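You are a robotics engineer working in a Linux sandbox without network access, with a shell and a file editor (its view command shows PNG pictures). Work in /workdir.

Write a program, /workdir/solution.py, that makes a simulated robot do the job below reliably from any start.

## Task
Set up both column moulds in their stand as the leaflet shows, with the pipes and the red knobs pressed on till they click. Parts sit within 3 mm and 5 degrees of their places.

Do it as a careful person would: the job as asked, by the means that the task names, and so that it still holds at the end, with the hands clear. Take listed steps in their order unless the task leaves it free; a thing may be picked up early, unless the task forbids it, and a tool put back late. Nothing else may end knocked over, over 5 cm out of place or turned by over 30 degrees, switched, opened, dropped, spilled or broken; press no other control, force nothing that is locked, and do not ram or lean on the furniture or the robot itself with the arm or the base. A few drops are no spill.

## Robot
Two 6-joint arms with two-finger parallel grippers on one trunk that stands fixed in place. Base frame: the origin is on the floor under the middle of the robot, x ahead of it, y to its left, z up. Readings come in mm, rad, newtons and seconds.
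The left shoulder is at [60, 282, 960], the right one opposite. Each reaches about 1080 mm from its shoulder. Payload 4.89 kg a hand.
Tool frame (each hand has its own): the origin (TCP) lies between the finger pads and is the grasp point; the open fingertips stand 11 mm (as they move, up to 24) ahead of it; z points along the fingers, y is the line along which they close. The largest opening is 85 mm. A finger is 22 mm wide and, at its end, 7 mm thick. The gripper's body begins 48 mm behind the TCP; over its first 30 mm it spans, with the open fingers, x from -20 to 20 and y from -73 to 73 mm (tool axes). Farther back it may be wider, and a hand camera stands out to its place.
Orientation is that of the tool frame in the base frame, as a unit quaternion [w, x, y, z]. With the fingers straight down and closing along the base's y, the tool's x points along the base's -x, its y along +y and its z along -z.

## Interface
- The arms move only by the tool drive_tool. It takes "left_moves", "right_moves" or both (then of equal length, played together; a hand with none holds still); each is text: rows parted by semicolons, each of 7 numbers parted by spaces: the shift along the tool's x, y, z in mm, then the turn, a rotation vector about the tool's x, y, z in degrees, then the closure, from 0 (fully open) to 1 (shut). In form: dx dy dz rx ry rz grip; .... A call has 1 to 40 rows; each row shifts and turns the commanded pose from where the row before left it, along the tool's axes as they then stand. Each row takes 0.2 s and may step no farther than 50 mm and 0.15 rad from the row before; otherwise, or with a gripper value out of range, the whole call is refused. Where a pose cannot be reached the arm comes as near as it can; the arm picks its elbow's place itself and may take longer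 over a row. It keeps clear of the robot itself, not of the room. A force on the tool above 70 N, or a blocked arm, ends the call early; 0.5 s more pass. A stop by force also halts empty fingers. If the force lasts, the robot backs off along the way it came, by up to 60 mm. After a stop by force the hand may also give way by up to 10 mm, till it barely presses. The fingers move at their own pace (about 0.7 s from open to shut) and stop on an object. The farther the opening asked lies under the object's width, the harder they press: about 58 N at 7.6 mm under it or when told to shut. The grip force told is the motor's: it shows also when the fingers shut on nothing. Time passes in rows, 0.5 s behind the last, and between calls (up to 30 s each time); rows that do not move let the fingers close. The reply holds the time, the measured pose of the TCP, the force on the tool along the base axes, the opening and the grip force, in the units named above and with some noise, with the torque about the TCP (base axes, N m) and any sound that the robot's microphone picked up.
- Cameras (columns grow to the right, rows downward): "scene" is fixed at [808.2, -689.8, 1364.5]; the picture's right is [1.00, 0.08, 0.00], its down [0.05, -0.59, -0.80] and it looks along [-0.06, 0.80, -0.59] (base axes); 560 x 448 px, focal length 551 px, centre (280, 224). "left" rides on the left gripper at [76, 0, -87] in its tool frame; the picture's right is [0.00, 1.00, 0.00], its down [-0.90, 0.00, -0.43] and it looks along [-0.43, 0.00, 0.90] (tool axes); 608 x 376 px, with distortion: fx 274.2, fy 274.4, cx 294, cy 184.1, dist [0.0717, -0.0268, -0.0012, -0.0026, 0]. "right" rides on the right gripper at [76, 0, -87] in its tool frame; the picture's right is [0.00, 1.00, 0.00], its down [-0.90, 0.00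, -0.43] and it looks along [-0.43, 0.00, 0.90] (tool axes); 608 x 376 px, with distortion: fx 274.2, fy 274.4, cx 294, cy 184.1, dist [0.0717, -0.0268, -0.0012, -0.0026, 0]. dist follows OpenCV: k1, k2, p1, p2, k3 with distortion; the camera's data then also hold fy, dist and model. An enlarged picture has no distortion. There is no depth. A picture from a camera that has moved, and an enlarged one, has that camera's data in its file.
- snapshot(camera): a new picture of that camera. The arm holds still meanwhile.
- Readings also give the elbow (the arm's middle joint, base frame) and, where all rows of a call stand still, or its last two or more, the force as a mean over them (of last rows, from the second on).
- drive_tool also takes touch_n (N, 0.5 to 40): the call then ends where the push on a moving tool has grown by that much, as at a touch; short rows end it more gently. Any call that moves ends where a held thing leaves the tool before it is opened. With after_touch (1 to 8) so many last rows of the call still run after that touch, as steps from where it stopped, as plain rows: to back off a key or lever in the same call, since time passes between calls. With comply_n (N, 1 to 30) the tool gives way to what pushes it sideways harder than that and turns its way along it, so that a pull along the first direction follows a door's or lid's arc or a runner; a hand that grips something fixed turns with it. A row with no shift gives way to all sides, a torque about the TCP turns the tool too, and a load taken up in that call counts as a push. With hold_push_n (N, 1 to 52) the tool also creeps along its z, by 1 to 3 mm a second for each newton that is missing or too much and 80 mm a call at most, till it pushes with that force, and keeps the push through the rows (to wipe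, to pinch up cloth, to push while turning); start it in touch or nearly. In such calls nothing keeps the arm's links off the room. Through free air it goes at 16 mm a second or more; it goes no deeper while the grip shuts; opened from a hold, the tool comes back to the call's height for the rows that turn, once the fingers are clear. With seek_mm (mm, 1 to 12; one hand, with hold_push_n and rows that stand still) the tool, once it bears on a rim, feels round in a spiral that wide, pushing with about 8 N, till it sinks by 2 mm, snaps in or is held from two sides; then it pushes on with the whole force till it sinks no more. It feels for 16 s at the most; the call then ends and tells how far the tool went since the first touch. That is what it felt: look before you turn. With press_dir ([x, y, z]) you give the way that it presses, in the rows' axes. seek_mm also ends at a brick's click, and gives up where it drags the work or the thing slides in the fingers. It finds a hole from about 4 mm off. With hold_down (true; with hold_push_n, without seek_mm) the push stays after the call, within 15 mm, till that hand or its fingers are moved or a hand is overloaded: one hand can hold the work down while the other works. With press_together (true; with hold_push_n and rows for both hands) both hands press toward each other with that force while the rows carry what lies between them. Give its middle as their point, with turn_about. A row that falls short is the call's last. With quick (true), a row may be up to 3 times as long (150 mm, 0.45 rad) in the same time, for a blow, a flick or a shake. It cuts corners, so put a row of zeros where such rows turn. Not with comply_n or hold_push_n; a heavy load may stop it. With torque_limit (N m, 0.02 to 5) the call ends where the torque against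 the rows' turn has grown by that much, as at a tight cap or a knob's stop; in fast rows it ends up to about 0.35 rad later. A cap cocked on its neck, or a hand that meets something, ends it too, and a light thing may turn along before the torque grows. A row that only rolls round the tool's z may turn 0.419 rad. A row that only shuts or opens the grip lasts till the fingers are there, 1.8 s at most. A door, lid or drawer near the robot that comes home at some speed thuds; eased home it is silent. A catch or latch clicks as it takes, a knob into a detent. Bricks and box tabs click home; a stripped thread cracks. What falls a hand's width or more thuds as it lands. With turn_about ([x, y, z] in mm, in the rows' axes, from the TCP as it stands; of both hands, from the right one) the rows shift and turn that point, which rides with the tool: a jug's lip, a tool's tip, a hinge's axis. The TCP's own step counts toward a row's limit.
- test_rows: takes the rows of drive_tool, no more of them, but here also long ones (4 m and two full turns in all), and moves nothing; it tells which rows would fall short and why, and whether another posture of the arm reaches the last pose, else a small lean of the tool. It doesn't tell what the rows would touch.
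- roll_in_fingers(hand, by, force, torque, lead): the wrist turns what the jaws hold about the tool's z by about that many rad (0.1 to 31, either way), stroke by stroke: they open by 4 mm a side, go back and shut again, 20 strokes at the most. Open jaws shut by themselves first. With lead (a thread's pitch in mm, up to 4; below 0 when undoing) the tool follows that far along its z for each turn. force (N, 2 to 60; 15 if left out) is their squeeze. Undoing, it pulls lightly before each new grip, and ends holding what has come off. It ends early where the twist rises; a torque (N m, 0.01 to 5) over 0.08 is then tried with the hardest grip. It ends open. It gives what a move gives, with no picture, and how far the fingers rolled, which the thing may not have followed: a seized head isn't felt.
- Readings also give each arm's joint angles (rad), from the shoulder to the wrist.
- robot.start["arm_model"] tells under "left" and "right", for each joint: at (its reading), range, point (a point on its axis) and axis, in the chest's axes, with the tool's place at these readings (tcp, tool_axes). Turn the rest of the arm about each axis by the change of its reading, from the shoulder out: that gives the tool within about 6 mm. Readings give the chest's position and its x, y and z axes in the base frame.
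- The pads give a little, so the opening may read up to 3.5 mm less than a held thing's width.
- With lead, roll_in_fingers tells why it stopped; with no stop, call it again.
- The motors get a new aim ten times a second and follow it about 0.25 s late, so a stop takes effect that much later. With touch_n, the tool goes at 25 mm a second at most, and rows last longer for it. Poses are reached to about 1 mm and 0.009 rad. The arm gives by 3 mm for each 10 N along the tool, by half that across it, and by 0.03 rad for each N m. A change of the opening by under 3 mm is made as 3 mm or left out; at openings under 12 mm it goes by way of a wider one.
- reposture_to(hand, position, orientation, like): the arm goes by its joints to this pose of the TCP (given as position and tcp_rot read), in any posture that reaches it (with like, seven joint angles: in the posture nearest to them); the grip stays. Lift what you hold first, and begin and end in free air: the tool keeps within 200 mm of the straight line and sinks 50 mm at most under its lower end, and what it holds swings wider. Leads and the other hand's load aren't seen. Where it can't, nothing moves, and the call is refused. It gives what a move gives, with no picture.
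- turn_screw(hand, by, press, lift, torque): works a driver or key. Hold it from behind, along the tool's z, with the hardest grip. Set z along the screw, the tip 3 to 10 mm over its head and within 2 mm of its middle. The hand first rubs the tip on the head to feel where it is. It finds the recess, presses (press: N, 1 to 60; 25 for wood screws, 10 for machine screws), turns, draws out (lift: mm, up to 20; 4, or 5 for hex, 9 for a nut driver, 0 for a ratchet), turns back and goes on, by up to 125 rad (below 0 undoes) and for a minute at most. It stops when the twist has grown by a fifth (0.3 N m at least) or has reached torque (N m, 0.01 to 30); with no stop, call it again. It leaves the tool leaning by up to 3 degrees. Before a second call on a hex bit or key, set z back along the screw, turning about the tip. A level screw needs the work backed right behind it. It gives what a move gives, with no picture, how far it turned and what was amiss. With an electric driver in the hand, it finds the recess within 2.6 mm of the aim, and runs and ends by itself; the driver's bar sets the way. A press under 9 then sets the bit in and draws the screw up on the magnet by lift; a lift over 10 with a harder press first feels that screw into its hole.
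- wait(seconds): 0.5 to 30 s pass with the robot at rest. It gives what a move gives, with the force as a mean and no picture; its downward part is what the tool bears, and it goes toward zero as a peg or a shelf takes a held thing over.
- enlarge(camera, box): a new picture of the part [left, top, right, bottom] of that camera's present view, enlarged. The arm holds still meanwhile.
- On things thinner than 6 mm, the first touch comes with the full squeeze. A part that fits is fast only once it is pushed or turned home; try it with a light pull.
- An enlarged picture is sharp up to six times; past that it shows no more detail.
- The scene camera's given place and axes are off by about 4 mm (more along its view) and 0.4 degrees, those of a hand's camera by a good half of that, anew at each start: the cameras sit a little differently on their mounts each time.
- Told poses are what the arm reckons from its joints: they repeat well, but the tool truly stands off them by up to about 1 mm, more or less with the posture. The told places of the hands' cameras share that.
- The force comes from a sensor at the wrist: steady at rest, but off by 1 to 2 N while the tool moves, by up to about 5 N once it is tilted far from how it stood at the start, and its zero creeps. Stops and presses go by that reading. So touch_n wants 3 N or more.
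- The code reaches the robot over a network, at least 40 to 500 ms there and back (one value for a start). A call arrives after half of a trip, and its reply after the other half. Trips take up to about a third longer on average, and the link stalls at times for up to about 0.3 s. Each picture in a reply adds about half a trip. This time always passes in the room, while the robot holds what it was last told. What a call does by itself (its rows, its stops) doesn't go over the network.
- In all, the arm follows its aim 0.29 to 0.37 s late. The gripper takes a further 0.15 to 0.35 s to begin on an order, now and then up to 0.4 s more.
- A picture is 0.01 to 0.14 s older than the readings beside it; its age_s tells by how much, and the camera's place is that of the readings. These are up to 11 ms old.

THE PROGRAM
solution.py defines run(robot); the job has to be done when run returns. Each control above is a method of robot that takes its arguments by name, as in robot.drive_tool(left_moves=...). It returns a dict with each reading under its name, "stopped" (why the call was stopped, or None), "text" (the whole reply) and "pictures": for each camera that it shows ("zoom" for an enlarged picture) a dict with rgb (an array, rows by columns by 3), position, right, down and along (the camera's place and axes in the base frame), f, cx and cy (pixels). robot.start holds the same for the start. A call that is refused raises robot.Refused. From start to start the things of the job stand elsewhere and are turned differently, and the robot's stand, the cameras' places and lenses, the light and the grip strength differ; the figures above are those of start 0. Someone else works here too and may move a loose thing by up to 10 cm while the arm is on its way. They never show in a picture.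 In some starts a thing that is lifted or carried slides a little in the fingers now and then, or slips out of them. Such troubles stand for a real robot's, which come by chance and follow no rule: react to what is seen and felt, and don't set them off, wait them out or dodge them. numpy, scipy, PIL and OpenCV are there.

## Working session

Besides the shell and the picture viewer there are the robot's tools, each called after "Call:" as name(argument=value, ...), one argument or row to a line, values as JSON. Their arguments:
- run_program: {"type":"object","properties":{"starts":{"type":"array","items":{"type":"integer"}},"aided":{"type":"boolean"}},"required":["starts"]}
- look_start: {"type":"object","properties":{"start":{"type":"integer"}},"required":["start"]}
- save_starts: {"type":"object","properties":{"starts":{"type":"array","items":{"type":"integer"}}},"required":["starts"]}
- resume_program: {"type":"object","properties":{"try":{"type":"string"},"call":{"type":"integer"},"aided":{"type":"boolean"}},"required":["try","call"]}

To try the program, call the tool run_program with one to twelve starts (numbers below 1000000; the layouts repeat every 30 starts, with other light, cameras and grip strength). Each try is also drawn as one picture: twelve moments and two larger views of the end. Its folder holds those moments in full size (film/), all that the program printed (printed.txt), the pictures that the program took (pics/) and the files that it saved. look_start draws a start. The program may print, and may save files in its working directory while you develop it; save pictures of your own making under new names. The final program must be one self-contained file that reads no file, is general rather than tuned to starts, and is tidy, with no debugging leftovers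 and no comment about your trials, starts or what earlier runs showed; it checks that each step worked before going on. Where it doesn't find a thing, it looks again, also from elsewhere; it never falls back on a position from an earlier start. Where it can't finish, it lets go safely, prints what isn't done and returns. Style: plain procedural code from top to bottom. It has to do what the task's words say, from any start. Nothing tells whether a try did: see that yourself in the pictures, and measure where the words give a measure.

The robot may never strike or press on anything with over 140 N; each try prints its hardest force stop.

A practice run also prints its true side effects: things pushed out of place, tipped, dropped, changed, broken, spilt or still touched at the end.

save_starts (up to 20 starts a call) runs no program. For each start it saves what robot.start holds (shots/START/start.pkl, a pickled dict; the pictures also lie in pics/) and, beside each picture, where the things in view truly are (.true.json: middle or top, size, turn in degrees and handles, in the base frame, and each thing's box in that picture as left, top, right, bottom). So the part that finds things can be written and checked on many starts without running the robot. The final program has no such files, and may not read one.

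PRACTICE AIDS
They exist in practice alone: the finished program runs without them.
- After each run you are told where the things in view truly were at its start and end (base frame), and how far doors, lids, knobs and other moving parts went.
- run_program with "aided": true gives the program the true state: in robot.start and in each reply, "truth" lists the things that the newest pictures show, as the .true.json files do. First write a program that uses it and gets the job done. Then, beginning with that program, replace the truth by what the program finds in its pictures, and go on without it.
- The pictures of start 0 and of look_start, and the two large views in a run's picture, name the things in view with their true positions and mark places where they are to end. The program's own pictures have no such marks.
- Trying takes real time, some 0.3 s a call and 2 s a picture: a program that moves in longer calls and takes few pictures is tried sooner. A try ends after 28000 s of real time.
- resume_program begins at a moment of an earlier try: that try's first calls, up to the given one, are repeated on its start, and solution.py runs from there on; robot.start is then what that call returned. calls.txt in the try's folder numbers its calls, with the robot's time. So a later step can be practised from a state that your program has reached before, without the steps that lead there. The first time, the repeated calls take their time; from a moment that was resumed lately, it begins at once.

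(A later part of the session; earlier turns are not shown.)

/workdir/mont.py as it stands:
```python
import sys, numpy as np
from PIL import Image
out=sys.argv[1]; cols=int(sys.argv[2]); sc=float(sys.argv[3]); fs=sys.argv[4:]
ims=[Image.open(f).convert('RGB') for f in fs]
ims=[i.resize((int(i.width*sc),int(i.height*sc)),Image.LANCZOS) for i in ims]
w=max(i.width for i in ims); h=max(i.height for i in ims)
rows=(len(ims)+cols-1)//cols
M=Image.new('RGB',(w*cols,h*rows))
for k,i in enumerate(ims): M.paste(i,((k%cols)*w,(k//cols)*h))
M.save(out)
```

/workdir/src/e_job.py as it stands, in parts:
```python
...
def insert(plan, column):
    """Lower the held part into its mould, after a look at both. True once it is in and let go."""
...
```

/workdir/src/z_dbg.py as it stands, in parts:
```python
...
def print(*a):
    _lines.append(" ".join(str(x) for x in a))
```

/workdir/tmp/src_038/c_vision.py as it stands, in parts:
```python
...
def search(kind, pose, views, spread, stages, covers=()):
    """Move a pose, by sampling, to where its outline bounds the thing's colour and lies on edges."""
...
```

View /workdir/runs/040_start213/film.png

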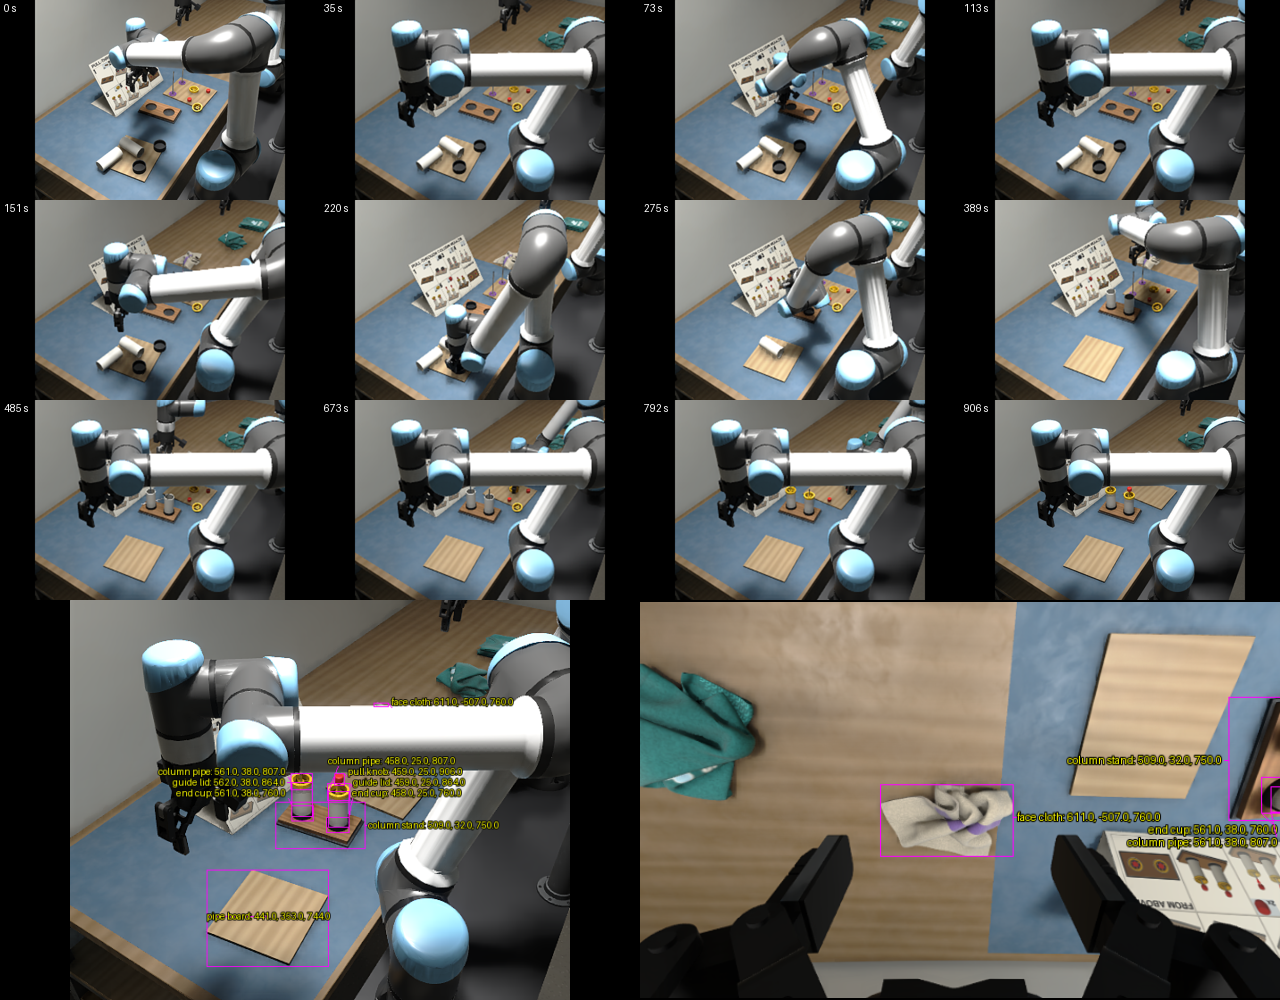

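```bash
cd /workdir; python3 mont.py tmp/a.png 2 0.9 runs/040_start213/pics/619_zoom.png runs/040_start213/pics/623_zoom.png runs/040_start212/pics/607_zoom.png runs/040_start212/pics/611_zoom.png
```

```text
(no output)
```

View /workdir/tmp/a.png

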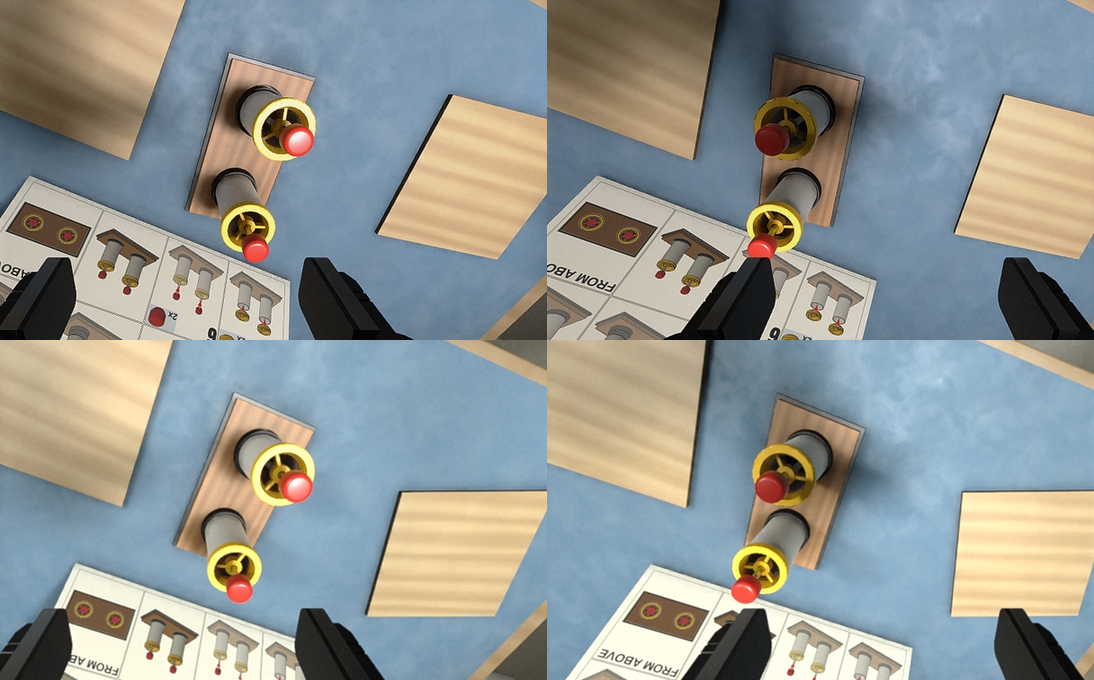

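Call:
run_program(
  starts=[216,217,218,219,220,221,222,223],
)

```text
start 216: the program ran to its end; ended at 821 s after 541 calls; force stops 0; side effects: none; picture: runs/041_start216/film.png
truly, at the start (base frame, mm): column stand middle [488.0, 125.0, 750.0], turned 172.0 degrees; end cup middle [351.0, 496.0, 761.0], turned -80.0 degrees; pull rod middle [522.0, -18.0, 826.0], turned -177.0 degrees; guide lid middle [496.0, -98.0, 758.0], turned 172.0 degrees; end cup middle [345.0, 348.0, 761.0], turned -61.0 degrees; pull rod middle [511.0, -167.0, 826.0], turned -95.0 degrees; guide lid middle [346.0, -40.0, 758.0], turned 163.0 degrees; column pipe middle [492.0, 522.0, 774.0], turned -169.0 degrees; pull knob middle [426.0, -13.0, 760.0], turned -68.0 degrees; column pipe middle [428.0, 509.0, 774.0], turned 30.0 degrees; pull knob middle [338.0, -153.0, 760.0], turned 85.0 degrees; pipe board middle [411.0, 454.0, 744.0], turned -80.0 degrees; rod board middle [430.0, -108.0, 744.0], turned -95.0 degrees; face cloth middle [611.0, -407.0, 760.0], its own corners [[630.0, -334.0, 745.0], [555.0, -396.0, 743.0], [589.0, -551.0, 743.0], [707.0, -346.0, 745.0]], 35% lying open; column mould leaflet middle [740.0, 91.0, 873.0], turned -95.0 degrees
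truly, at the end (base frame, mm): column stand middle [488.0, 125.0, 750.0], turned 172.0 degrees; end cup middle [437.0, 133.0, 760.0], turned -116.0 degrees; pull rod middle [438.0, 133.0, 829.0], turned -176.0 degrees; guide lid middle [541.0, 118.0, 864.0], turned -177.0 degrees; end cup middle [540.0, 118.0, 760.0], turned -60.0 degrees; pull rod middle [541.0, 118.0, 829.0], turned -86.0 degrees; guide lid middle [438.0, 133.0, 864.0], turned 153.0 degrees; column pipe middle [540.0, 118.0, 807.0], turned 162.0 degrees; pull knob middle [438.0, 133.0, 906.0], turned -77.0 degrees; column pipe middle [437.0, 133.0, 807.0], turned 138.0 degrees; pull knob middle [541.0, 118.0, 906.0], turned 81.0 degrees; pipe board middle [411.0, 454.0, 744.0], turned -80.0 degrees; face cloth middle [611.0, -407.0, 760.0], its own corners [[630.0, -334.0, 745.0], [555.0, -396.0, 743.0], [589.0, -551.0, 743.0], [707.0, -346.0, 745.0]], 35% lying open
Both moulds are set up.

start 217: the program ran to its end; ended at 988 s after 500 calls; force stops 0; side effects: none; picture: runs/041_start217/film.png
truly, at the start (base frame, mm): column stand middle [436.0, 105.0, 750.0], turned -99.0 degrees; end cup middle [320.0, 434.0, 761.0], turned -76.0 degrees; pull rod middle [310.0, -70.0, 826.0], turned 146.0 degrees; guide lid middle [395.0, -59.0, 758.0], turned -114.0 degrees; end cup middle [312.0, 349.0, 761.0], turned 91.0 degrees; pull rod middle [483.0, -187.0, 826.0], turned -87.0 degrees; guide lid middle [379.0, -214.0, 758.0], turned -170.0 degrees; column pipe middle [495.0, 345.0, 774.0], turned 140.0 degrees; pull knob middle [334.0, -131.0, 760.0], turned -8.0 degrees; column pipe middle [409.0, 318.0, 774.0], turned 24.0 degrees; pull knob middle [310.0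, -196.0, 760.0], turned 93.0 degrees; column mould leaflet middle [718.0, 125.0, 873.0], turned -84.0 degrees; rod board middle [395.0, -139.0, 744.0], turned -87.0 degrees; face cloth middle [561.0, -457.0, 760.0], its own corners [[580.0, -384.0, 745.0], [505.0, -446.0, 743.0], [539.0, -601.0, 743.0], [657.0, -396.0, 745.0]], 35% lying open; pipe board middle [384.0, 396.0, 744.0], turned -76.0 degrees
truly, at the end (base frame, mm): column stand middle [436.0, 105.0, 750.0], turned -99.0 degrees; end cup middle [445.0, 157.0, 760.0], turned -106.0 degrees; pull rod middle [445.0, 157.0, 829.0], turned 140.0 degrees; guide lid middle [429.0, 53.0, 864.0], turned -134.0 degrees; end cup middle [429.0, 53.0, 760.0], turned 72.0 degrees; pull rod middle [430.0, 53.0, 829.0], turned -67.0 degrees; guide lid middle [445.0, 157.0, 864.0], turned -156.0 degrees; column pipe middle [445.0, 157.0, 807.0], turned 109.0 degrees; pull knob middle [430.0, 53.0, 906.0], turned -14.0 degrees; column pipe middle [429.0, 53.0, 807.0], turned -56.0 degrees; pull knob middle [445.0, 157.0, 906.0], turned 91.0 degrees; face cloth middle [561.0, -457.0, 760.0], its own corners [[580.0, -384.0, 745.0], [505.0, -446.0, 743.0], [539.0, -601.0, 743.0], [657.0, -396.0, 745.0]], 35% lying open; pipe board middle [384.0, 396.0, 744.0], turned -76.0 degrees
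Both moulds are set up.

start 218: the program ran to its end; ended at 1190 s after 621 calls; force stops 0; side effects: none; picture: runs/041_start218/film.png
truly, at the start (base frame, mm): column stand middle [423.0, 42.0, 750.0], turned -133.0 degrees; end cup middle [345.0, 328.0, 761.0], turned -90.0 degrees; pull rod middle [503.0, -191.0, 826.0], turned 27.0 degrees; guide lid middle [391.0, -178.0, 758.0], turned -92.0 degrees; end cup middle [323.0, 218.0, 761.0], turned 167.0 degrees; pull rod middle [478.0, -284.0, 826.0], turned -92.0 degrees; guide lid middle [388.0, -301.0, 758.0], turned 117.0 degrees; column pipe middle [444.0, 329.0, 774.0], turned 33.0 degrees; pull knob middle [318.0, -184.0, 760.0], turned -166.0 degrees; column pipe middle [476.0, 236.0, 774.0], turned -63.0 degrees; column mould leaflet middle [692.0, 76.0, 873.0], turned -80.0 degrees; face cloth middle [561.0, -557.0, 760.0], its own corners [[581.0, -483.0, 745.0], [505.0, -546.0, 743.0], [539.0, -700.0, 743.0], [658.0, -496.0, 745.0]], 35% lying open; rod board middle [395.0, -230.0, 744.0], turned -92.0 degrees; pipe board middle [398.0, 277.0, 744.0], turned -89.0 degrees
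truly, at the end (base frame, mm): column stand middle [423.0, 42.0, 750.0], turned -133.0 degrees; end cup middle [388.0, 4.0, 760.0], turned -107.0 degrees; pull rod middle [388.0, 5.0, 829.0], turned 47.0 degrees; guide lid middle [388.0, 5.0, 864.0], turned -88.0 degrees; end cup middle [458.0, 81.0, 760.0], turned 168.0 degrees; pull rod middle [459.0, 82.0, 829.0], turned -59.0 degrees; guide lid middle [459.0, 82.0, 864.0], turned 141.0 degrees; column pipe middle [458.0, 81.0, 807.0], turned 99.0 degrees; pull knob middle [388.0, 5.0, 906.0], turned -158.0 degrees; column pipe middle [388.0, 4.0, 807.0], turned -22.0 degrees; pull knob middle [459.0, 82.0, 906.0], turned 101.0 degrees; face cloth middle [561.0, -557.0, 760.0], its own corners [[581.0, -483.0, 745.0], [505.0, -546.0, 743.0], [539.0, -700.0, 743.0], [658.0, -496.0, 745.0]], 35% lying open
A pipe slipped out of the right hand.
Both moulds are set up.

start 219: the program ran to its end; ended at 763 s after 523 calls; force stops 0; side effects: none; picture: runs/041_start219/film.png
truly, at the start (base frame, mm): column stand middle [487.0, -19.0, 750.0], turned 171.0 degrees; end cup middle [408.0, 347.0, 761.0], turned -91.0 degrees; pull rod middle [548.0, -268.0, 826.0], turned 58.0 degrees; guide lid middle [485.0, -180.0, 755.0], turned 83.0 degrees; end cup middle [443.0, 192.0, 761.0], turned -49.0 degrees; pull rod middle [515.0, -345.0, 826.0], turned -96.0 degrees; guide lid middle [416.0, -342.0, 758.0], turned -129.0 degrees; column pipe middle [537.0, 327.0, 774.0], turned -15.0 degrees; pull knob middle [369.0, -182.0, 760.0], turned -175.0 degrees; column pipe middle [550.0, 230.0, 774.0], turned 57.0 degrees; pull knob middle [343.0, -327.0, 760.0], turned 84.0 degrees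; column mould leaflet middle [759.0, 8.0, 873.0], turned -96.0 degrees; face cloth middle [611.0, -557.0, 760.0], its own corners [[630.0, -484.0, 745.0], [555.0, -546.0, 743.0], [589.0, -701.0, 743.0], [707.0, -496.0, 745.0]], 35% lying open; rod board middle [435.0, -284.0, 744.0], turned -96.0 degrees; pipe board middle [459.0, 294.0, 744.0], turned -91.0 degrees
truly, at the end (base frame, mm): column stand middle [487.0, -19.0, 750.0], turned 171.0 degrees; end cup middle [539.0, -28.0, 760.0], turned -115.0 degrees; pull rod middle [437.0, -10.0, 829.0], turned 71.0 degrees; guide lid middle [436.0, -10.0, 864.0], turned 12.0 degrees; end cup middle [436.0, -11.0, 760.0], turned 10.0 degrees; pull rod middle [540.0, -28.0, 829.0], turned -82.0 degrees; guide lid middle [539.0, -27.0, 864.0], turned -120.0 degrees; column pipe middle [436.0, -11.0, 807.0], turned 179.0 degrees; pull knob middle [437.0, -10.0, 906.0], turned 178.0 degrees; column pipe middle [539.0, -28.0, 807.0], turned 139.0 degrees; pull knob middle [540.0, -28.0, 906.0], turned 98.0 degrees; face cloth middle [611.0, -557.0, 760.0], its own corners [[630.0, -484.0, 745.0], [555.0, -546.0, 743.0], [589.0, -701.0, 743.0], [707.0, -496.0, 745.0]], 35% lying open; pipe board middle [459.0, 294.0, 744.0], turned -91.0 degrees
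Both moulds are set up.

start 220: the program ran to its end; ended at 925 s after 522 calls; force stops 0; side effects: none; picture: runs/041_start220/film.png
truly, at the start (base frame, mm): column stand middle [401.0, 135.0, 750.0], turned -159.0 degrees; end cup middle [330.0, 421.0, 761.0], turned -77.0 degrees; pull rod middle [420.0, -93.0, 826.0], turned 132.0 degrees; guide lid middle [337.0, -44.0, 758.0], turned 40.0 degrees; end cup middle [335.0, 320.0, 761.0], turned 2.0 degrees; pull rod middle [476.0, -200.0, 826.0], turned -92.0 degrees; guide lid middle [359.0, -168.0, 758.0], turned 85.0 degrees; column pipe middle [440.0, 468.0, 774.0], turned -127.0 degrees; pull knob middle [281.0, -152.0, 760.0], turned -113.0 degrees; column pipe middle [531.0, 327.0, 771.0], turned -58.0 degrees; pull knob middle [303.0, -193.0, 760.0], turned 88.0 degrees; face cloth middle [561.0, -457.0, 760.0], its own corners [[580.0, -384.0, 745.0], [505.0, -446.0, 743.0], [539.0, -601.0, 743.0], [657.0, -396.0, 745.0]], 35% lying open; column mould leaflet middle [711.0, 201.0, 873.0], turned -78.0 degrees; rod board middle [393.0, -144.0, 744.0], turned -92.0 degrees; pipe board middle [392.0, 382.0, 744.0], turned -77.0 degrees
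truly, at the end (base frame, mm): column stand middle [401.0, 135.0, 750.0], turned -159.0 degrees; end cup middle [354.0, 117.0, 760.0], turned -78.0 degrees; pull rod middle [354.0, 118.0, 829.0], turned 138.0 degrees; guide lid middle [354.0, 117.0, 864.0], turned 30.0 degrees; end cup middle [451.0, 153.0, 760.0], turned 6.0 degrees; guide lid middle [451.0, 154.0, 864.0], turned 92.0 degrees; column pipe middle [451.0, 153.0, 807.0], turned 162.0 degrees; pull knob middle [450.0, 154.0, 906.0], turned -103.0 degrees; column pipe middle [354.0, 117.0, 807.0], turned -36.0 degrees; pull knob middle [354.0, 118.0, 906.0], turned 97.0 degrees; face cloth middle [561.0, -457.0, 760.0], its own corners [[580.0, -384.0, 745.0], [505.0, -446.0, 743.0], [539.0, -601.0, 743.0], [657.0, -396.0, 745.0]], 35% lying open; pipe board middle [392.0, 382.0, 744.0], turned -77.0 degrees
A knob slipped out of the right hand.
Both moulds are set up.

start 221: the program ran to its end; ended at 1102 s after 588 calls; force stops 0; side effects: none; picture: runs/041_start221/film.png
truly, at the start (base frame, mm): column stand middle [473.0, 26.0, 750.0], turned -11.0 degrees; end cup middle [354.0, 431.0, 761.0], turned -96.0 degrees; pull rod middle [502.0, -174.0, 826.0], turned 158.0 degrees; guide lid middle [377.0, -139.0, 758.0], turned -87.0 degrees; end cup middle [286.0, 286.0, 760.0], turned 161.0 degrees; pull rod middle [472.0, -238.0, 826.0], turned -87.0 degrees; guide lid middle [293.0, -174.0, 758.0], turned -42.0 degrees; column pipe middle [544.0, 289.0, 765.0], turned 19.0 degrees; pull knob middle [277.0, -53.0, 751.0], turned 4.0 degrees; column pipe middle [417.0, 346.0, 774.0], turned -106.0 degrees; pull knob middle [299.0, -247.0, 760.0], turned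 93.0 degrees; face cloth middle [561.0, -507.0, 760.0], its own corners [[581.0, -433.0, 745.0], [505.0, -496.0, 743.0], [539.0, -650.0, 743.0], [658.0, -446.0, 745.0]], 35% lying open; column mould leaflet middle [723.0, 62.0, 873.0], turned -87.0 degrees; pipe board middle [400.0, 374.0, 744.0], turned -96.0 degrees; rod board middle [384.0, -190.0, 744.0], turned -87.0 degrees
truly, at the end (base frame, mm): column stand middle [473.0, 26.0, 750.0], turned -11.0 degrees; end cup middle [423.0, 37.0, 760.0], turned -140.0 degrees; pull rod middle [423.0, 37.0, 829.0], turned 175.0 degrees; guide lid middle [423.0, 37.0, 864.0], turned -88.0 degrees; end cup middle [525.0, 16.0, 760.0], turned 138.0 degrees; pull rod middle [526.0, 17.0, 829.0], turned -86.0 degrees; guide lid middle [525.0, 17.0, 864.0], turned -61.0 degrees; column pipe middle [423.0, 37.0, 807.0], turned 12.0 degrees; pull knob middle [423.0, 37.0, 906.0], turned -158.0 degrees; column pipe middle [525.0, 16.0, 807.0], turned 161.0 degrees; pull knob middle [526.0, 17.0, 906.0], turned 82.0 degrees; face cloth middle [561.0, -507.0, 760.0], its own corners [[581.0, -433.0, 745.0], [505.0, -496.0, 743.0], [539.0, -650.0, 743.0], [658.0, -446.0, 745.0]], 35% lying open; pipe board middle [400.0, 374.0, 744.0], turned -96.0 degrees
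Both moulds are set up.

start 222: the program ran to its end; ended at 861 s after 584 calls; force stops 0; side effects: none; picture: runs/041_start222/film.png
truly, at the start (base frame, mm): column stand middle [405.0, 9.0, 750.0], turned -179.0 degrees; end cup middle [300.0, 382.0, 761.0], turned -88.0 degrees; pull rod middle [503.0, -135.0, 826.0], turned -46.0 degrees; guide lid middle [405.0, -137.0, 758.0], turned -50.0 degrees; end cup middle [287.0, 245.0, 761.0], turned -78.0 degrees; pull rod middle [478.0, -234.0, 826.0], turned -91.0 degrees; guide lid middle [372.0, -259.0, 758.0], turned 68.0 degrees; column pipe middle [395.0, 386.0, 774.0], turned -76.0 degrees; pull knob middle [312.0, -96.0, 760.0], turned -98.0 degrees; column pipe middle [442.0, 250.0, 774.0], turned -99.0 degrees; pull knob middle [305.0, -231.0, 760.0], turned 89.0 degrees; column mould leaflet middle [718.0, -14.0, 873.0], turned -103.0 degrees; pipe board middle [354.0, 331.0, 744.0], turned -88.0 degrees; face cloth middle [561.0, -507.0, 760.0], its own corners [[580.0, -434.0, 745.0], [505.0, -496.0, 743.0], [539.0, -651.0, 743.0], [657.0, -446.0, 745.0]], 35% lying open; rod board middle [393.0, -181.0, 744.0], turned -91.0 degrees
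truly, at the end (base frame, mm): column stand middle [405.0, 9.0, 750.0], turned -179.0 degrees; end cup middle [354.0, 8.0, 760.0], turned 2.0 degrees; pull rod middle [355.0, 8.0, 829.0], turned -21.0 degrees; guide lid middle [354.0, 8.0, 864.0], turned -25.0 degrees; end cup middle [457.0, 10.0, 760.0], turned -62.0 degrees; pull rod middle [458.0, 11.0, 829.0], turned -83.0 degrees; guide lid middle [458.0, 10.0, 864.0], turned 64.0 degrees; column pipe middle [354.0, 8.0, 807.0], turned -154.0 degrees; pull knob middle [355.0, 8.0, 906.0], turned -111.0 degrees; column pipe middle [457.0, 10.0, 807.0], turned 160.0 degrees; pull knob middle [458.0, 11.0, 906.0], turned 87.0 degrees; face cloth middle [561.0, -507.0, 760.0], its own corners [[580.0, -434.0, 745.0], [505.0, -496.0, 743.0], [539.0, -651.0, 743.0], [657.0, -446.0, 745.0]], 35% lying open; pipe board middle [354.0, 331.0, 744.0], turned -88.0 degrees
A pipe slipped out of the left hand.
A rod slipped out of the right hand.
Both moulds are set up.

start 223: the program ran to its end; ended at 847 s after 539 calls; force stops 0; side effects: none; picture: runs/041_start223/film.png
truly, at the start (base frame, mm): column stand middle [748.0, 65.0, 750.0], turned 112.0 degrees; end cup middle [641.0, 392.0, 761.0], turned -96.0 degrees; pull rod middle [748.0, -127.0, 826.0], turned -83.0 degrees; guide lid middle [646.0, -186.0, 758.0], turned -38.0 degrees; end cup middle [579.0, 317.0, 760.0], turned 108.0 degrees; pull rod middle [761.0, -231.0, 826.0], turned -83.0 degrees; guide lid middle [665.0, -287.0, 758.0], turned -135.0 degrees; column pipe middle [777.0, 413.0, 774.0], turned 83.0 degrees; pull knob middle [618.0, -113.0, 760.0], turned 132.0 degrees; column pipe middle [733.0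, 329.0, 774.0], turned -11.0 degrees; pull knob middle [589.0, -252.0, 760.0], turned 97.0 degrees; rod board middle [670.0, -190.0, 744.0], turned -83.0 degrees; pipe board middle [687.0, 335.0, 744.0], turned -96.0 degrees
truly, at the end (base frame, mm): column stand middle [748.0, 65.0, 750.0], turned 112.0 degrees; end cup middle [769.0, 17.0, 760.0], turned -114.0 degrees; pull rod middle [730.0, 114.0, 829.0], turned -70.0 degrees; guide lid middle [730.0, 114.0, 864.0], turned -22.0 degrees; end cup middle [729.0, 114.0, 760.0], turned 113.0 degrees; pull rod middle [770.0, 17.0, 829.0], turned -88.0 degrees; guide lid middle [769.0, 17.0, 864.0], turned -132.0 degrees; column pipe middle [729.0, 114.0, 807.0], turned 153.0 degrees; pull knob middle [730.0, 114.0, 906.0], turned 128.0 degrees; column pipe middle [769.0, 17.0, 807.0], turned 124.0 degrees; pull knob middle [770.0, 17.0, 906.0], turned 93.0 degrees
Both moulds are set up.
```

```bash
cd /workdir
ls runs/041_start222; cat runs/041_start222/printed.txt | cut -c1-300; python3 - <<'E'
import numpy as np
D={ # stand x,y,yaw ; knob/rod end positions as reported
28:(579,59,-100,[(588,109),(571,7)]),29:(435,79,160,[(386,98),(485,63)]),210:(763,99,98,[(771,47),(758,151)]),
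211:(493,41,-3,[(547,38),(443,44)]),212:(625,48,-2,[(574,52),(679,47)]),213:(509,32,7,[(459,25),(562,38)]),
214:(444,14,-13,[(395,26),(496,2)]),215:(453,-20,172,[(403,-13),(506,-26)]),216:(488,125,172,[(438,133),(541,118)]),
217:(436,105,-99,[(445,157),(430,53)]),218:(423,42,-133,[(388,5),(459,82)]),219:(487,-19,171,[(437,-10),(540,-28)]),
220:(401,135,-159,[(354,118),(450,154)]),221:(473,26,-11,[(423,37),(526,17)]),222:(405,9,-179,[(355,8),(458,11)]),223:(748,65,112,[(730,114),(770,17)])}
A=[]
for s,(x,y,a,P) in D.items():
    u=np.array([np.cos(np.radians(a)),np.sin(np.radians(a))]); H=[np.array([x,y])+k*52*u for k in (1,-1)]
    o=[min((np.array(p)-h for h in H),key=np.linalg.norm) for p in P]; A+=o
    print(s,[round(float(np.linalg.norm(v)),1) for v in o])
print(np.mean(A,0),np.std(A,0))
E
```

```text
calls.txt
film
film.png
pics
printed.txt
solution.py
A pipe slipped out of the left hand.
A rod slipped out of the right hand.
Both moulds are set up.
28 [1.2, 1.3]
29 [1.2, 2.1]
210 [0.9, 2.3]
211 [2.1, 1.9]
212 [2.4, 2.2]
213 [1.7, 1.4]
214 [1.7, 1.4]
215 [1.5, 1.9]
216 [1.7, 1.5]
217 [1.1, 2.2]
218 [1.1, 2.0]
219 [1.6, 1.9]
220 [2.3, 0.6]
221 [1.5, 2.2]
222 [2.0, 1.5]
223 [1.7, 2.5]
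[1.34375 0.4375 ] [0.63039783 0.85944412]
```

```bash
cd /workdir; python3 - <<'E'
import glob,re,numpy as np,collections
S=collections.defaultdict(list)
for f in sorted(glob.glob('runs/03*/trace.txt')):
    L=open(f).read().split('\n'); kind=None; last=None
    for l in L:
        m=re.search(r'measure_held (\w+) \[',l)
        if m: kind=m.group(1)
        m=re.search(r"drive (\w+) \{'touch_n': 4\} at \[(.*?)\] off \[(.*?)\]",l)
        if m: last=(m.group(1),np.array(eval(m.group(3))))
        if 'insert() -> True' in l and last: S[kind,last[0]].append(last[1]); last=None
for k,v in sorted(S.items()):
    v=np.array(v); print(k,len(v),np.median(v,0).round(2),v.std(0).round(2))
E
```

```text
('cup', 'left') 60 [0.2 0.  4. ] [0.31 0.35 0.27]
('cup', 'right') 4 [-0.1   0.05  4.35] [0.38 0.18 0.28]
('knob', 'left') 11 [ 0.  -0.1  5.3] [0.37 0.36 0.29]
('knob', 'right') 48 [0.3 0.3 4.5] [0.36 0.34 0.64]
('lid', 'left') 5 [-0.1 -0.3  4.1] [0.41 0.39 0.26]
('lid', 'right') 52 [0.1  0.05 4.3 ] [0.54 0.54 0.28]
('pipe', 'left') 60 [0.1  0.05 5.8 ] [0.34 0.34 0.96]
('rod', 'right') 58 [0.6  0.7  6.35] [0.81 0.53 0.96]
```

Call:
run_program(
  starts=[224,225,226,227,228,229,230],
)

```text
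start 224: the program ran to its end; ended at 948 s after 502 calls; force stops 0; side effects: none; picture: runs/042_start224/film.png
truly, at the start (base frame, mm): column stand middle [470.0, 71.0, 750.0], turned 0.0 degrees; end cup middle [344.0, 382.0, 761.0], turned -88.0 degrees; pull rod middle [475.0, -106.0, 826.0], turned 145.0 degrees; guide lid middle [381.0, -91.0, 758.0], turned 26.0 degrees; end cup middle [302.0, 245.0, 761.0], turned 37.0 degrees; pull rod middle [462.0, -243.0, 826.0], turned -95.0 degrees; guide lid middle [383.0, -218.0, 758.0], turned 49.0 degrees; column pipe middle [431.0, 424.0, 774.0], turned -10.0 degrees; pull knob middle [269.0, -84.0, 760.0], turned -49.0 degrees; column pipe middle [459.0, 286.0, 774.0], turned 62.0 degrees; pull knob middle [289.0, -229.0, 760.0], turned 85.0 degrees; face cloth middle [561.0, -507.0, 760.0], its own corners [[581.0, -433.0, 745.0], [505.0, -496.0, 743.0], [539.0, -650.0, 743.0], [658.0, -446.0, 745.0]], 35% lying open; pipe board middle [398.0, 332.0, 744.0], turned -88.0 degrees; column mould leaflet middle [709.0, -22.0, 873.0], turned -88.0 degrees; rod board middle [381.0, -185.0, 744.0], turned -95.0 degrees
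truly, at the end (base frame, mm): column stand middle [470.0, 71.0, 750.0], turned 0.0 degrees; end cup middle [418.0, 72.0, 760.0], turned -111.0 degrees; pull rod middle [418.0, 73.0, 829.0], turned 160.0 degrees; guide lid middle [418.0, 72.0, 864.0], turned 24.0 degrees; end cup middle [523.0, 72.0, 760.0], turned 46.0 degrees; pull rod middle [524.0, 72.0, 829.0], turned -87.0 degrees; guide lid middle [523.0, 72.0, 864.0], turned 52.0 degrees; column pipe middle [418.0, 72.0, 807.0], turned 146.0 degrees; pull knob middle [418.0, 73.0, 906.0], turned -64.0 degrees; column pipe middle [523.0, 72.0, 807.0], turned 71.0 degrees; pull knob middle [524.0, 72.0, 906.0], turned 93.0 degrees; face cloth middle [561.0, -507.0, 760.0], its own corners [[581.0, -433.0, 745.0], [505.0, -496.0, 743.0], [539.0, -650.0, 743.0], [658.0, -446.0, 745.0]], 35% lying open; pipe board middle [398.0, 332.0, 744.0], turned -88.0 degrees
Both moulds are set up.

start 225: the program ran to its end; ended at 771 s after 506 calls; force stops 0; side effects: none; picture: runs/042_start225/film.png
truly, at the start (base frame, mm): column stand middle [428.0, 76.0, 750.0], turned 125.0 degrees; end cup middle [364.0, 397.0, 761.0], turned -104.0 degrees; pull rod middle [506.0, -137.0, 826.0], turned -10.0 degrees; guide lid middle [398.0, -196.0, 758.0], turned 45.0 degrees; end cup middle [346.0, 323.0, 761.0], turned 162.0 degrees; pull rod middle [481.0, -284.0, 826.0], turned -88.0 degrees; guide lid middle [391.0, -286.0, 758.0], turned -88.0 degrees; column pipe middle [498.0, 391.0, 774.0], turned -16.0 degrees; pull knob middle [328.0, -225.0, 760.0], turned -58.0 degrees; column pipe middle [470.0, 237.0, 774.0], turned -88.0 degrees; pull knob middle [308.0, -288.0, 760.0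], turned 92.0 degrees; column mould leaflet middle [710.0, 41.0, 873.0], turned -103.0 degrees; rod board middle [394.0, -234.0, 744.0], turned -88.0 degrees; face cloth middle [561.0, -507.0, 760.0], its own corners [[580.0, -434.0, 745.0], [505.0, -496.0, 743.0], [539.0, -651.0, 743.0], [657.0, -446.0, 745.0]], 35% lying open; pipe board middle [402.0, 334.0, 744.0], turned -104.0 degrees
truly, at the end (base frame, mm): column stand middle [428.0, 76.0, 750.0], turned 125.0 degrees; end cup middle [399.0, 120.0, 760.0], turned -138.0 degrees; pull rod middle [400.0, 120.0, 829.0], turned 2.0 degrees; guide lid middle [400.0, 120.0, 864.0], turned 60.0 degrees; end cup middle [458.0, 34.0, 760.0], turned 173.0 degrees; pull rod middle [459.0, 35.0, 829.0], turned -82.0 degrees; guide lid middle [459.0, 34.0, 864.0], turned -86.0 degrees; column pipe middle [399.0, 120.0, 807.0], turned 116.0 degrees; pull knob middle [400.0, 120.0, 906.0], turned -56.0 degrees; column pipe middle [458.0, 34.0, 807.0], turned 161.0 degrees; pull knob middle [459.0, 35.0, 906.0], turned 90.0 degrees; face cloth middle [561.0, -507.0, 760.0], its own corners [[580.0, -434.0, 745.0], [505.0, -496.0, 743.0], [539.0, -651.0, 743.0], [657.0, -446.0, 745.0]], 35% lying open; pipe board middle [402.0, 334.0, 744.0], turned -104.0 degrees
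Both moulds are set up.

start 226: the program ran to its end; ended at 865 s after 547 calls; force stops 0; side effects: none; picture: runs/042_start226/film.png
truly, at the start (base frame, mm): column stand middle [468.0, 80.0, 750.0], turned 25.0 degrees; end cup middle [300.0, 433.0, 761.0], turned -87.0 degrees; pull rod middle [470.0, -84.0, 826.0], turned -86.0 degrees; guide lid middle [257.0, -130.0, 757.0], turned 154.0 degrees; end cup middle [322.0, 341.0, 761.0], turned 100.0 degrees; pull rod middle [476.0, -188.0, 826.0], turned -86.0 degrees; guide lid middle [386.0, -193.0, 758.0], turned -86.0 degrees; column pipe middle [439.0, 440.0, 774.0], turned -111.0 degrees; pull knob middle [478.0, -136.0, 760.0], turned -68.0 degrees; column pipe middle [418.0, 345.0, 774.0], turned 178.0 degrees; pull knob middle [303.0, -198.0, 760.0], turned 94.0 degrees; column mould leaflet middle [710.0, 86.0, 873.0], turned -87.0 degrees; face cloth middle [561.0, -457.0, 760.0], its own corners [[581.0, -383.0, 745.0], [505.0, -446.0, 743.0], [539.0, -600.0, 743.0], [658.0, -396.0, 745.0]], 35% lying open
truly, at the end (base frame, mm): column stand middle [468.0, 80.0, 750.0], turned 25.0 degrees; end cup middle [421.0, 58.0, 760.0], turned -130.0 degrees; pull rod middle [422.0, 59.0, 829.0], turned -85.0 degrees; guide lid middle [421.0, 59.0, 864.0], turned -135.0 degrees; end cup middle [516.0, 102.0, 760.0], turned 97.0 degrees; guide lid middle [516.0, 102.0, 864.0], turned -77.0 degrees; column pipe middle [421.0, 58.0, 807.0], turned 147.0 degrees; pull knob middle [422.0, 59.0, 906.0], turned -57.0 degrees; column pipe middle [516.0, 102.0, 807.0], turned -169.0 degrees; pull knob middle [517.0, 102.0, 906.0], turned 102.0 degrees; face cloth middle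 [561.0, -457.0, 760.0], its own corners [[581.0, -383.0, 745.0], [505.0, -446.0, 743.0], [539.0, -600.0, 743.0], [658.0, -396.0, 745.0]], 35% lying open; pipe board middle [354.0, 383.0, 744.0], turned -87.0 degrees
Both moulds are set up.

start 227: the program ran to its end; ended at 1039 s after 658 calls; force stops 0; side effects: none; picture: runs/042_start227/film.png
truly, at the start (base frame, mm): column stand middle [405.0, 53.0, 750.0], turned 92.0 degrees; end cup middle [329.0, 401.0, 761.0], turned -104.0 degrees; pull rod middle [461.0, -162.0, 826.0], turned 27.0 degrees; guide lid middle [389.0, -125.0, 758.0], turned -91.0 degrees; end cup middle [288.0, 245.0, 759.0], turned 81.0 degrees; pull rod middle [477.0, -231.0, 826.0], turned -91.0 degrees; guide lid middle [387.0, -229.0, 758.0], turned -91.0 degrees; column pipe middle [434.0, 333.0, 774.0], turned -133.0 degrees; pull knob middle [232.0, -217.0, 754.0], turned 50.0 degrees; column pipe middle [431.0, 259.0, 774.0], turned -121.0 degrees; pull knob middle [304.0, -228.0, 760.0], turned 89.0 degrees; column mould leaflet middle [708.0, -24.0, 873.0], turned -92.0 degrees; face cloth middle [561.0, -507.0, 760.0], its own corners [[580.0, -434.0, 745.0], [505.0, -496.0, 743.0], [539.0, -651.0, 743.0], [657.0, -446.0, 745.0]], 35% lying open; rod board middle [393.0, -178.0, 744.0], turned -91.0 degrees; pipe board middle [367.0, 339.0, 744.0], turned -104.0 degrees
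truly, at the end (base frame, mm): column stand middle [405.0, 53.0, 750.0], turned 92.0 degrees; end cup middle [407.0, 2.0, 760.0], turned -143.0 degrees; pull rod middle [405.0, 106.0, 829.0], turned 32.0 degrees; guide lid middle [405.0, 106.0, 864.0], turned -107.0 degrees; end cup middle [404.0, 106.0, 760.0], turned 32.0 degrees; pull rod middle [408.0, 3.0, 829.0], turned -86.0 degrees; guide lid middle [408.0, 3.0, 864.0], turned -99.0 degrees; column pipe middle [404.0, 106.0, 807.0], turned -42.0 degrees; pull knob middle [405.0, 106.0, 906.0], turned 18.0 degrees; column pipe middle [407.0, 2.0, 807.0], turned 146.0 degrees; pull knob middle [408.0, 3.0, 906.0], turned 76.0 degrees; face cloth middle [561.0, -507.0, 760.0], its own corners [[580.0, -434.0, 745.0], [505.0, -496.0, 743.0], [539.0, -651.0, 743.0], [657.0, -446.0, 745.0]], 35% lying open; pipe board middle [367.0, 339.0, 744.0], turned -104.0 degrees
Both moulds are set up.

start 228: the program ran to its end; ended at 884 s after 500 calls; force stops 0; side effects: none; picture: runs/042_start228/film.png
truly, at the start (base frame, mm): column stand middle [466.0, 52.0, 750.0], turned 70.0 degrees; end cup middle [344.0, 378.0, 761.0], turned -95.0 degrees; pull rod middle [482.0, -173.0, 826.0], turned -169.0 degrees; guide lid middle [375.0, -148.0, 758.0], turned -85.0 degrees; end cup middle [298.0, 283.0, 761.0], turned -67.0 degrees; pull rod middle [474.0, -243.0, 826.0], turned -85.0 degrees; guide lid middle [385.0, -252.0, 758.0], turned -85.0 degrees; column pipe middle [465.0, 420.0, 773.0], turned 45.0 degrees; pull knob middle [264.0, -143.0, 760.0], turned -74.0 degrees; column pipe middle [448.0, 321.0, 774.0], turned -101.0 degrees; column mould leaflet middle [702.0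, 101.0, 873.0], turned -88.0 degrees; face cloth middle [561.0, -507.0, 760.0], its own corners [[580.0, -434.0, 745.0], [505.0, -496.0, 743.0], [539.0, -651.0, 743.0], [657.0, -446.0, 745.0]], 35% lying open; pipe board middle [392.0, 322.0, 744.0], turned -95.0 degrees; rod board middle [385.0, -200.0, 744.0], turned -85.0 degrees
truly, at the end (base frame, mm): column stand middle [466.0, 52.0, 750.0], turned 70.0 degrees; end cup middle [485.0, 102.0, 760.0], turned -106.0 degrees; pull rod middle [449.0, 4.0, 829.0], turned 106.0 degrees; guide lid middle [449.0, 4.0, 864.0], turned -98.0 degrees; end cup middle [449.0, 4.0, 760.0], turned -147.0 degrees; pull rod middle [486.0, 102.0, 829.0], turned -66.0 degrees; guide lid middle [485.0, 102.0, 864.0], turned -62.0 degrees; column pipe middle [485.0, 102.0, 807.0], turned 136.0 degrees; pull knob middle [449.0, 4.0, 906.0], turned -81.0 degrees; column pipe middle [449.0, 4.0, 807.0], turned 84.0 degrees; pull knob middle [486.0, 102.0, 906.0], turned 105.0 degrees; face cloth middle [561.0, -507.0, 760.0], its own corners [[580.0, -434.0, 745.0], [505.0, -496.0, 743.0], [539.0, -651.0, 743.0], [657.0, -446.0, 745.0]], 35% lying open; pipe board middle [392.0, 322.0, 744.0], turned -95.0 degrees
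Both moulds are set up.

start 229: the program ran to its end; ended at 983 s after 530 calls; force stops 0; side effects: none; picture: runs/042_start229/film.png
truly, at the start (base frame, mm): column stand middle [426.0, 16.0, 750.0], turned 13.0 degrees; end cup middle [342.0, 316.0, 761.0], turned -83.0 degrees; pull rod middle [507.0, -149.0, 826.0], turned 152.0 degrees; guide lid middle [375.0, -136.0, 756.0], turned 59.0 degrees; end cup middle [319.0, 176.0, 761.0], turned -41.0 degrees; pull rod middle [474.0, -294.0, 826.0], turned -90.0 degrees; guide lid middle [371.0, -348.0, 756.0], turned 14.0 degrees; column pipe middle [471.0, 350.0, 774.0], turned -55.0 degrees; pull knob middle [238.0, -287.0, 752.0], turned 122.0 degrees; column pipe middle [458.0, 225.0, 804.0], turned 97.0 degrees; pull knob middle [301.0, -294.0, 760.0], turned 90.0 degrees; column mould leaflet middle [694.0, 18.0, 873.0], turned -94.0 degrees; face cloth middle [561.0, -557.0, 760.0], its own corners [[581.0, -483.0, 745.0], [505.0, -546.0, 743.0], [539.0, -700.0, 743.0], [658.0, -496.0, 745.0]], 35% lying open; pipe board middle [400.0, 270.0, 744.0], turned -83.0 degrees
truly, at the end (base frame, mm): column stand middle [426.0, 16.0, 750.0], turned 13.0 degrees; end cup middle [376.0, 4.0, 760.0], turned -112.0 degrees; pull rod middle [377.0, 4.0, 829.0], turned 168.0 degrees; guide lid middle [376.0, 5.0, 864.0], turned 16.0 degrees; end cup middle [477.0, 27.0, 760.0], turned -27.0 degrees; pull rod middle [477.0, 29.0, 829.0], turned -72.0 degrees; guide lid middle [477.0, 28.0, 864.0], turned 135.0 degrees; column pipe middle [376.0, 4.0, 807.0], turned 132.0 degrees; pull knob middle [377.0, 4.0, 906.0], turned -97.0 degrees; column pipe middle [477.0, 27.0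, 807.0], turned 96.0 degrees; pull knob middle [477.0, 29.0, 906.0], turned 86.0 degrees; face cloth middle [561.0, -557.0, 760.0], its own corners [[581.0, -483.0, 745.0], [505.0, -546.0, 743.0], [539.0, -700.0, 743.0], [658.0, -496.0, 745.0]], 35% lying open
Both moulds are set up.

start 230: the program ran to its end; ended at 853 s after 570 calls; force stops 0; side effects: none; picture: runs/042_start230/film.png
truly, at the start (base frame, mm): column stand middle [490.0, 29.0, 750.0], turned 68.0 degrees; end cup middle [411.0, 332.0, 761.0], turned -90.0 degrees; pull rod middle [511.0, -191.0, 826.0], turned -93.0 degrees; guide lid middle [421.0, -187.0, 758.0], turned -93.0 degrees; end cup middle [353.0, 245.0, 759.0], turned 42.0 degrees; pull rod middle [506.0, -295.0, 826.0], turned -93.0 degrees; guide lid middle [416.0, -291.0, 758.0], turned -93.0 degrees; column pipe middle [537.0, 368.0, 774.0], turned -93.0 degrees; pull knob middle [320.0, -190.0, 760.0], turned -163.0 degrees; column pipe middle [516.0, 247.0, 774.0], turned 42.0 degrees; pull knob middle [333.0, -286.0, 760.0], turned 87.0 degrees; column mould leaflet middle [756.0, 94.0, 873.0], turned -89.0 degrees; face cloth middle [611.0, -557.0, 760.0], its own corners [[631.0, -483.0, 745.0], [555.0, -546.0, 743.0], [589.0, -700.0, 743.0], [708.0, -496.0, 745.0]], 35% lying open; rod board middle [424.0, -239.0, 744.0], turned -93.0 degrees; pipe board middle [463.0, 280.0, 744.0], turned -90.0 degrees
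truly, at the end (base frame, mm): column stand middle [490.0, 29.0, 750.0], turned 68.0 degrees; end cup middle [510.0, 78.0, 760.0], turned -103.0 degrees; pull rod middle [471.0, -17.0, 829.0], turned -86.0 degrees; guide lid middle [471.0, -17.0, 864.0], turned -90.0 degrees; end cup middle [471.0, -18.0, 760.0], turned 47.0 degrees; pull rod middle [510.0, 79.0, 829.0], turned -71.0 degrees; guide lid middle [510.0, 79.0, 864.0], turned -102.0 degrees; column pipe middle [471.0, -18.0, 807.0], turned -43.0 degrees; pull knob middle [471.0, -17.0, 906.0], turned 179.0 degrees; column pipe middle [510.0, 78.0, 807.0], turned 138.0 degrees; pull knob middle [510.0, 79.0, 906.0], turned 92.0 degrees; face cloth middle [611.0, -557.0, 760.0], its own corners [[631.0, -483.0, 745.0], [555.0, -546.0, 743.0], [589.0, -700.0, 743.0], [708.0, -496.0, 745.0]], 35% lying open
Both moulds are set up.
```

```bash
cd /workdir; cmp solution.py tmp/clean_040.py && echo same
```

```text
same
```

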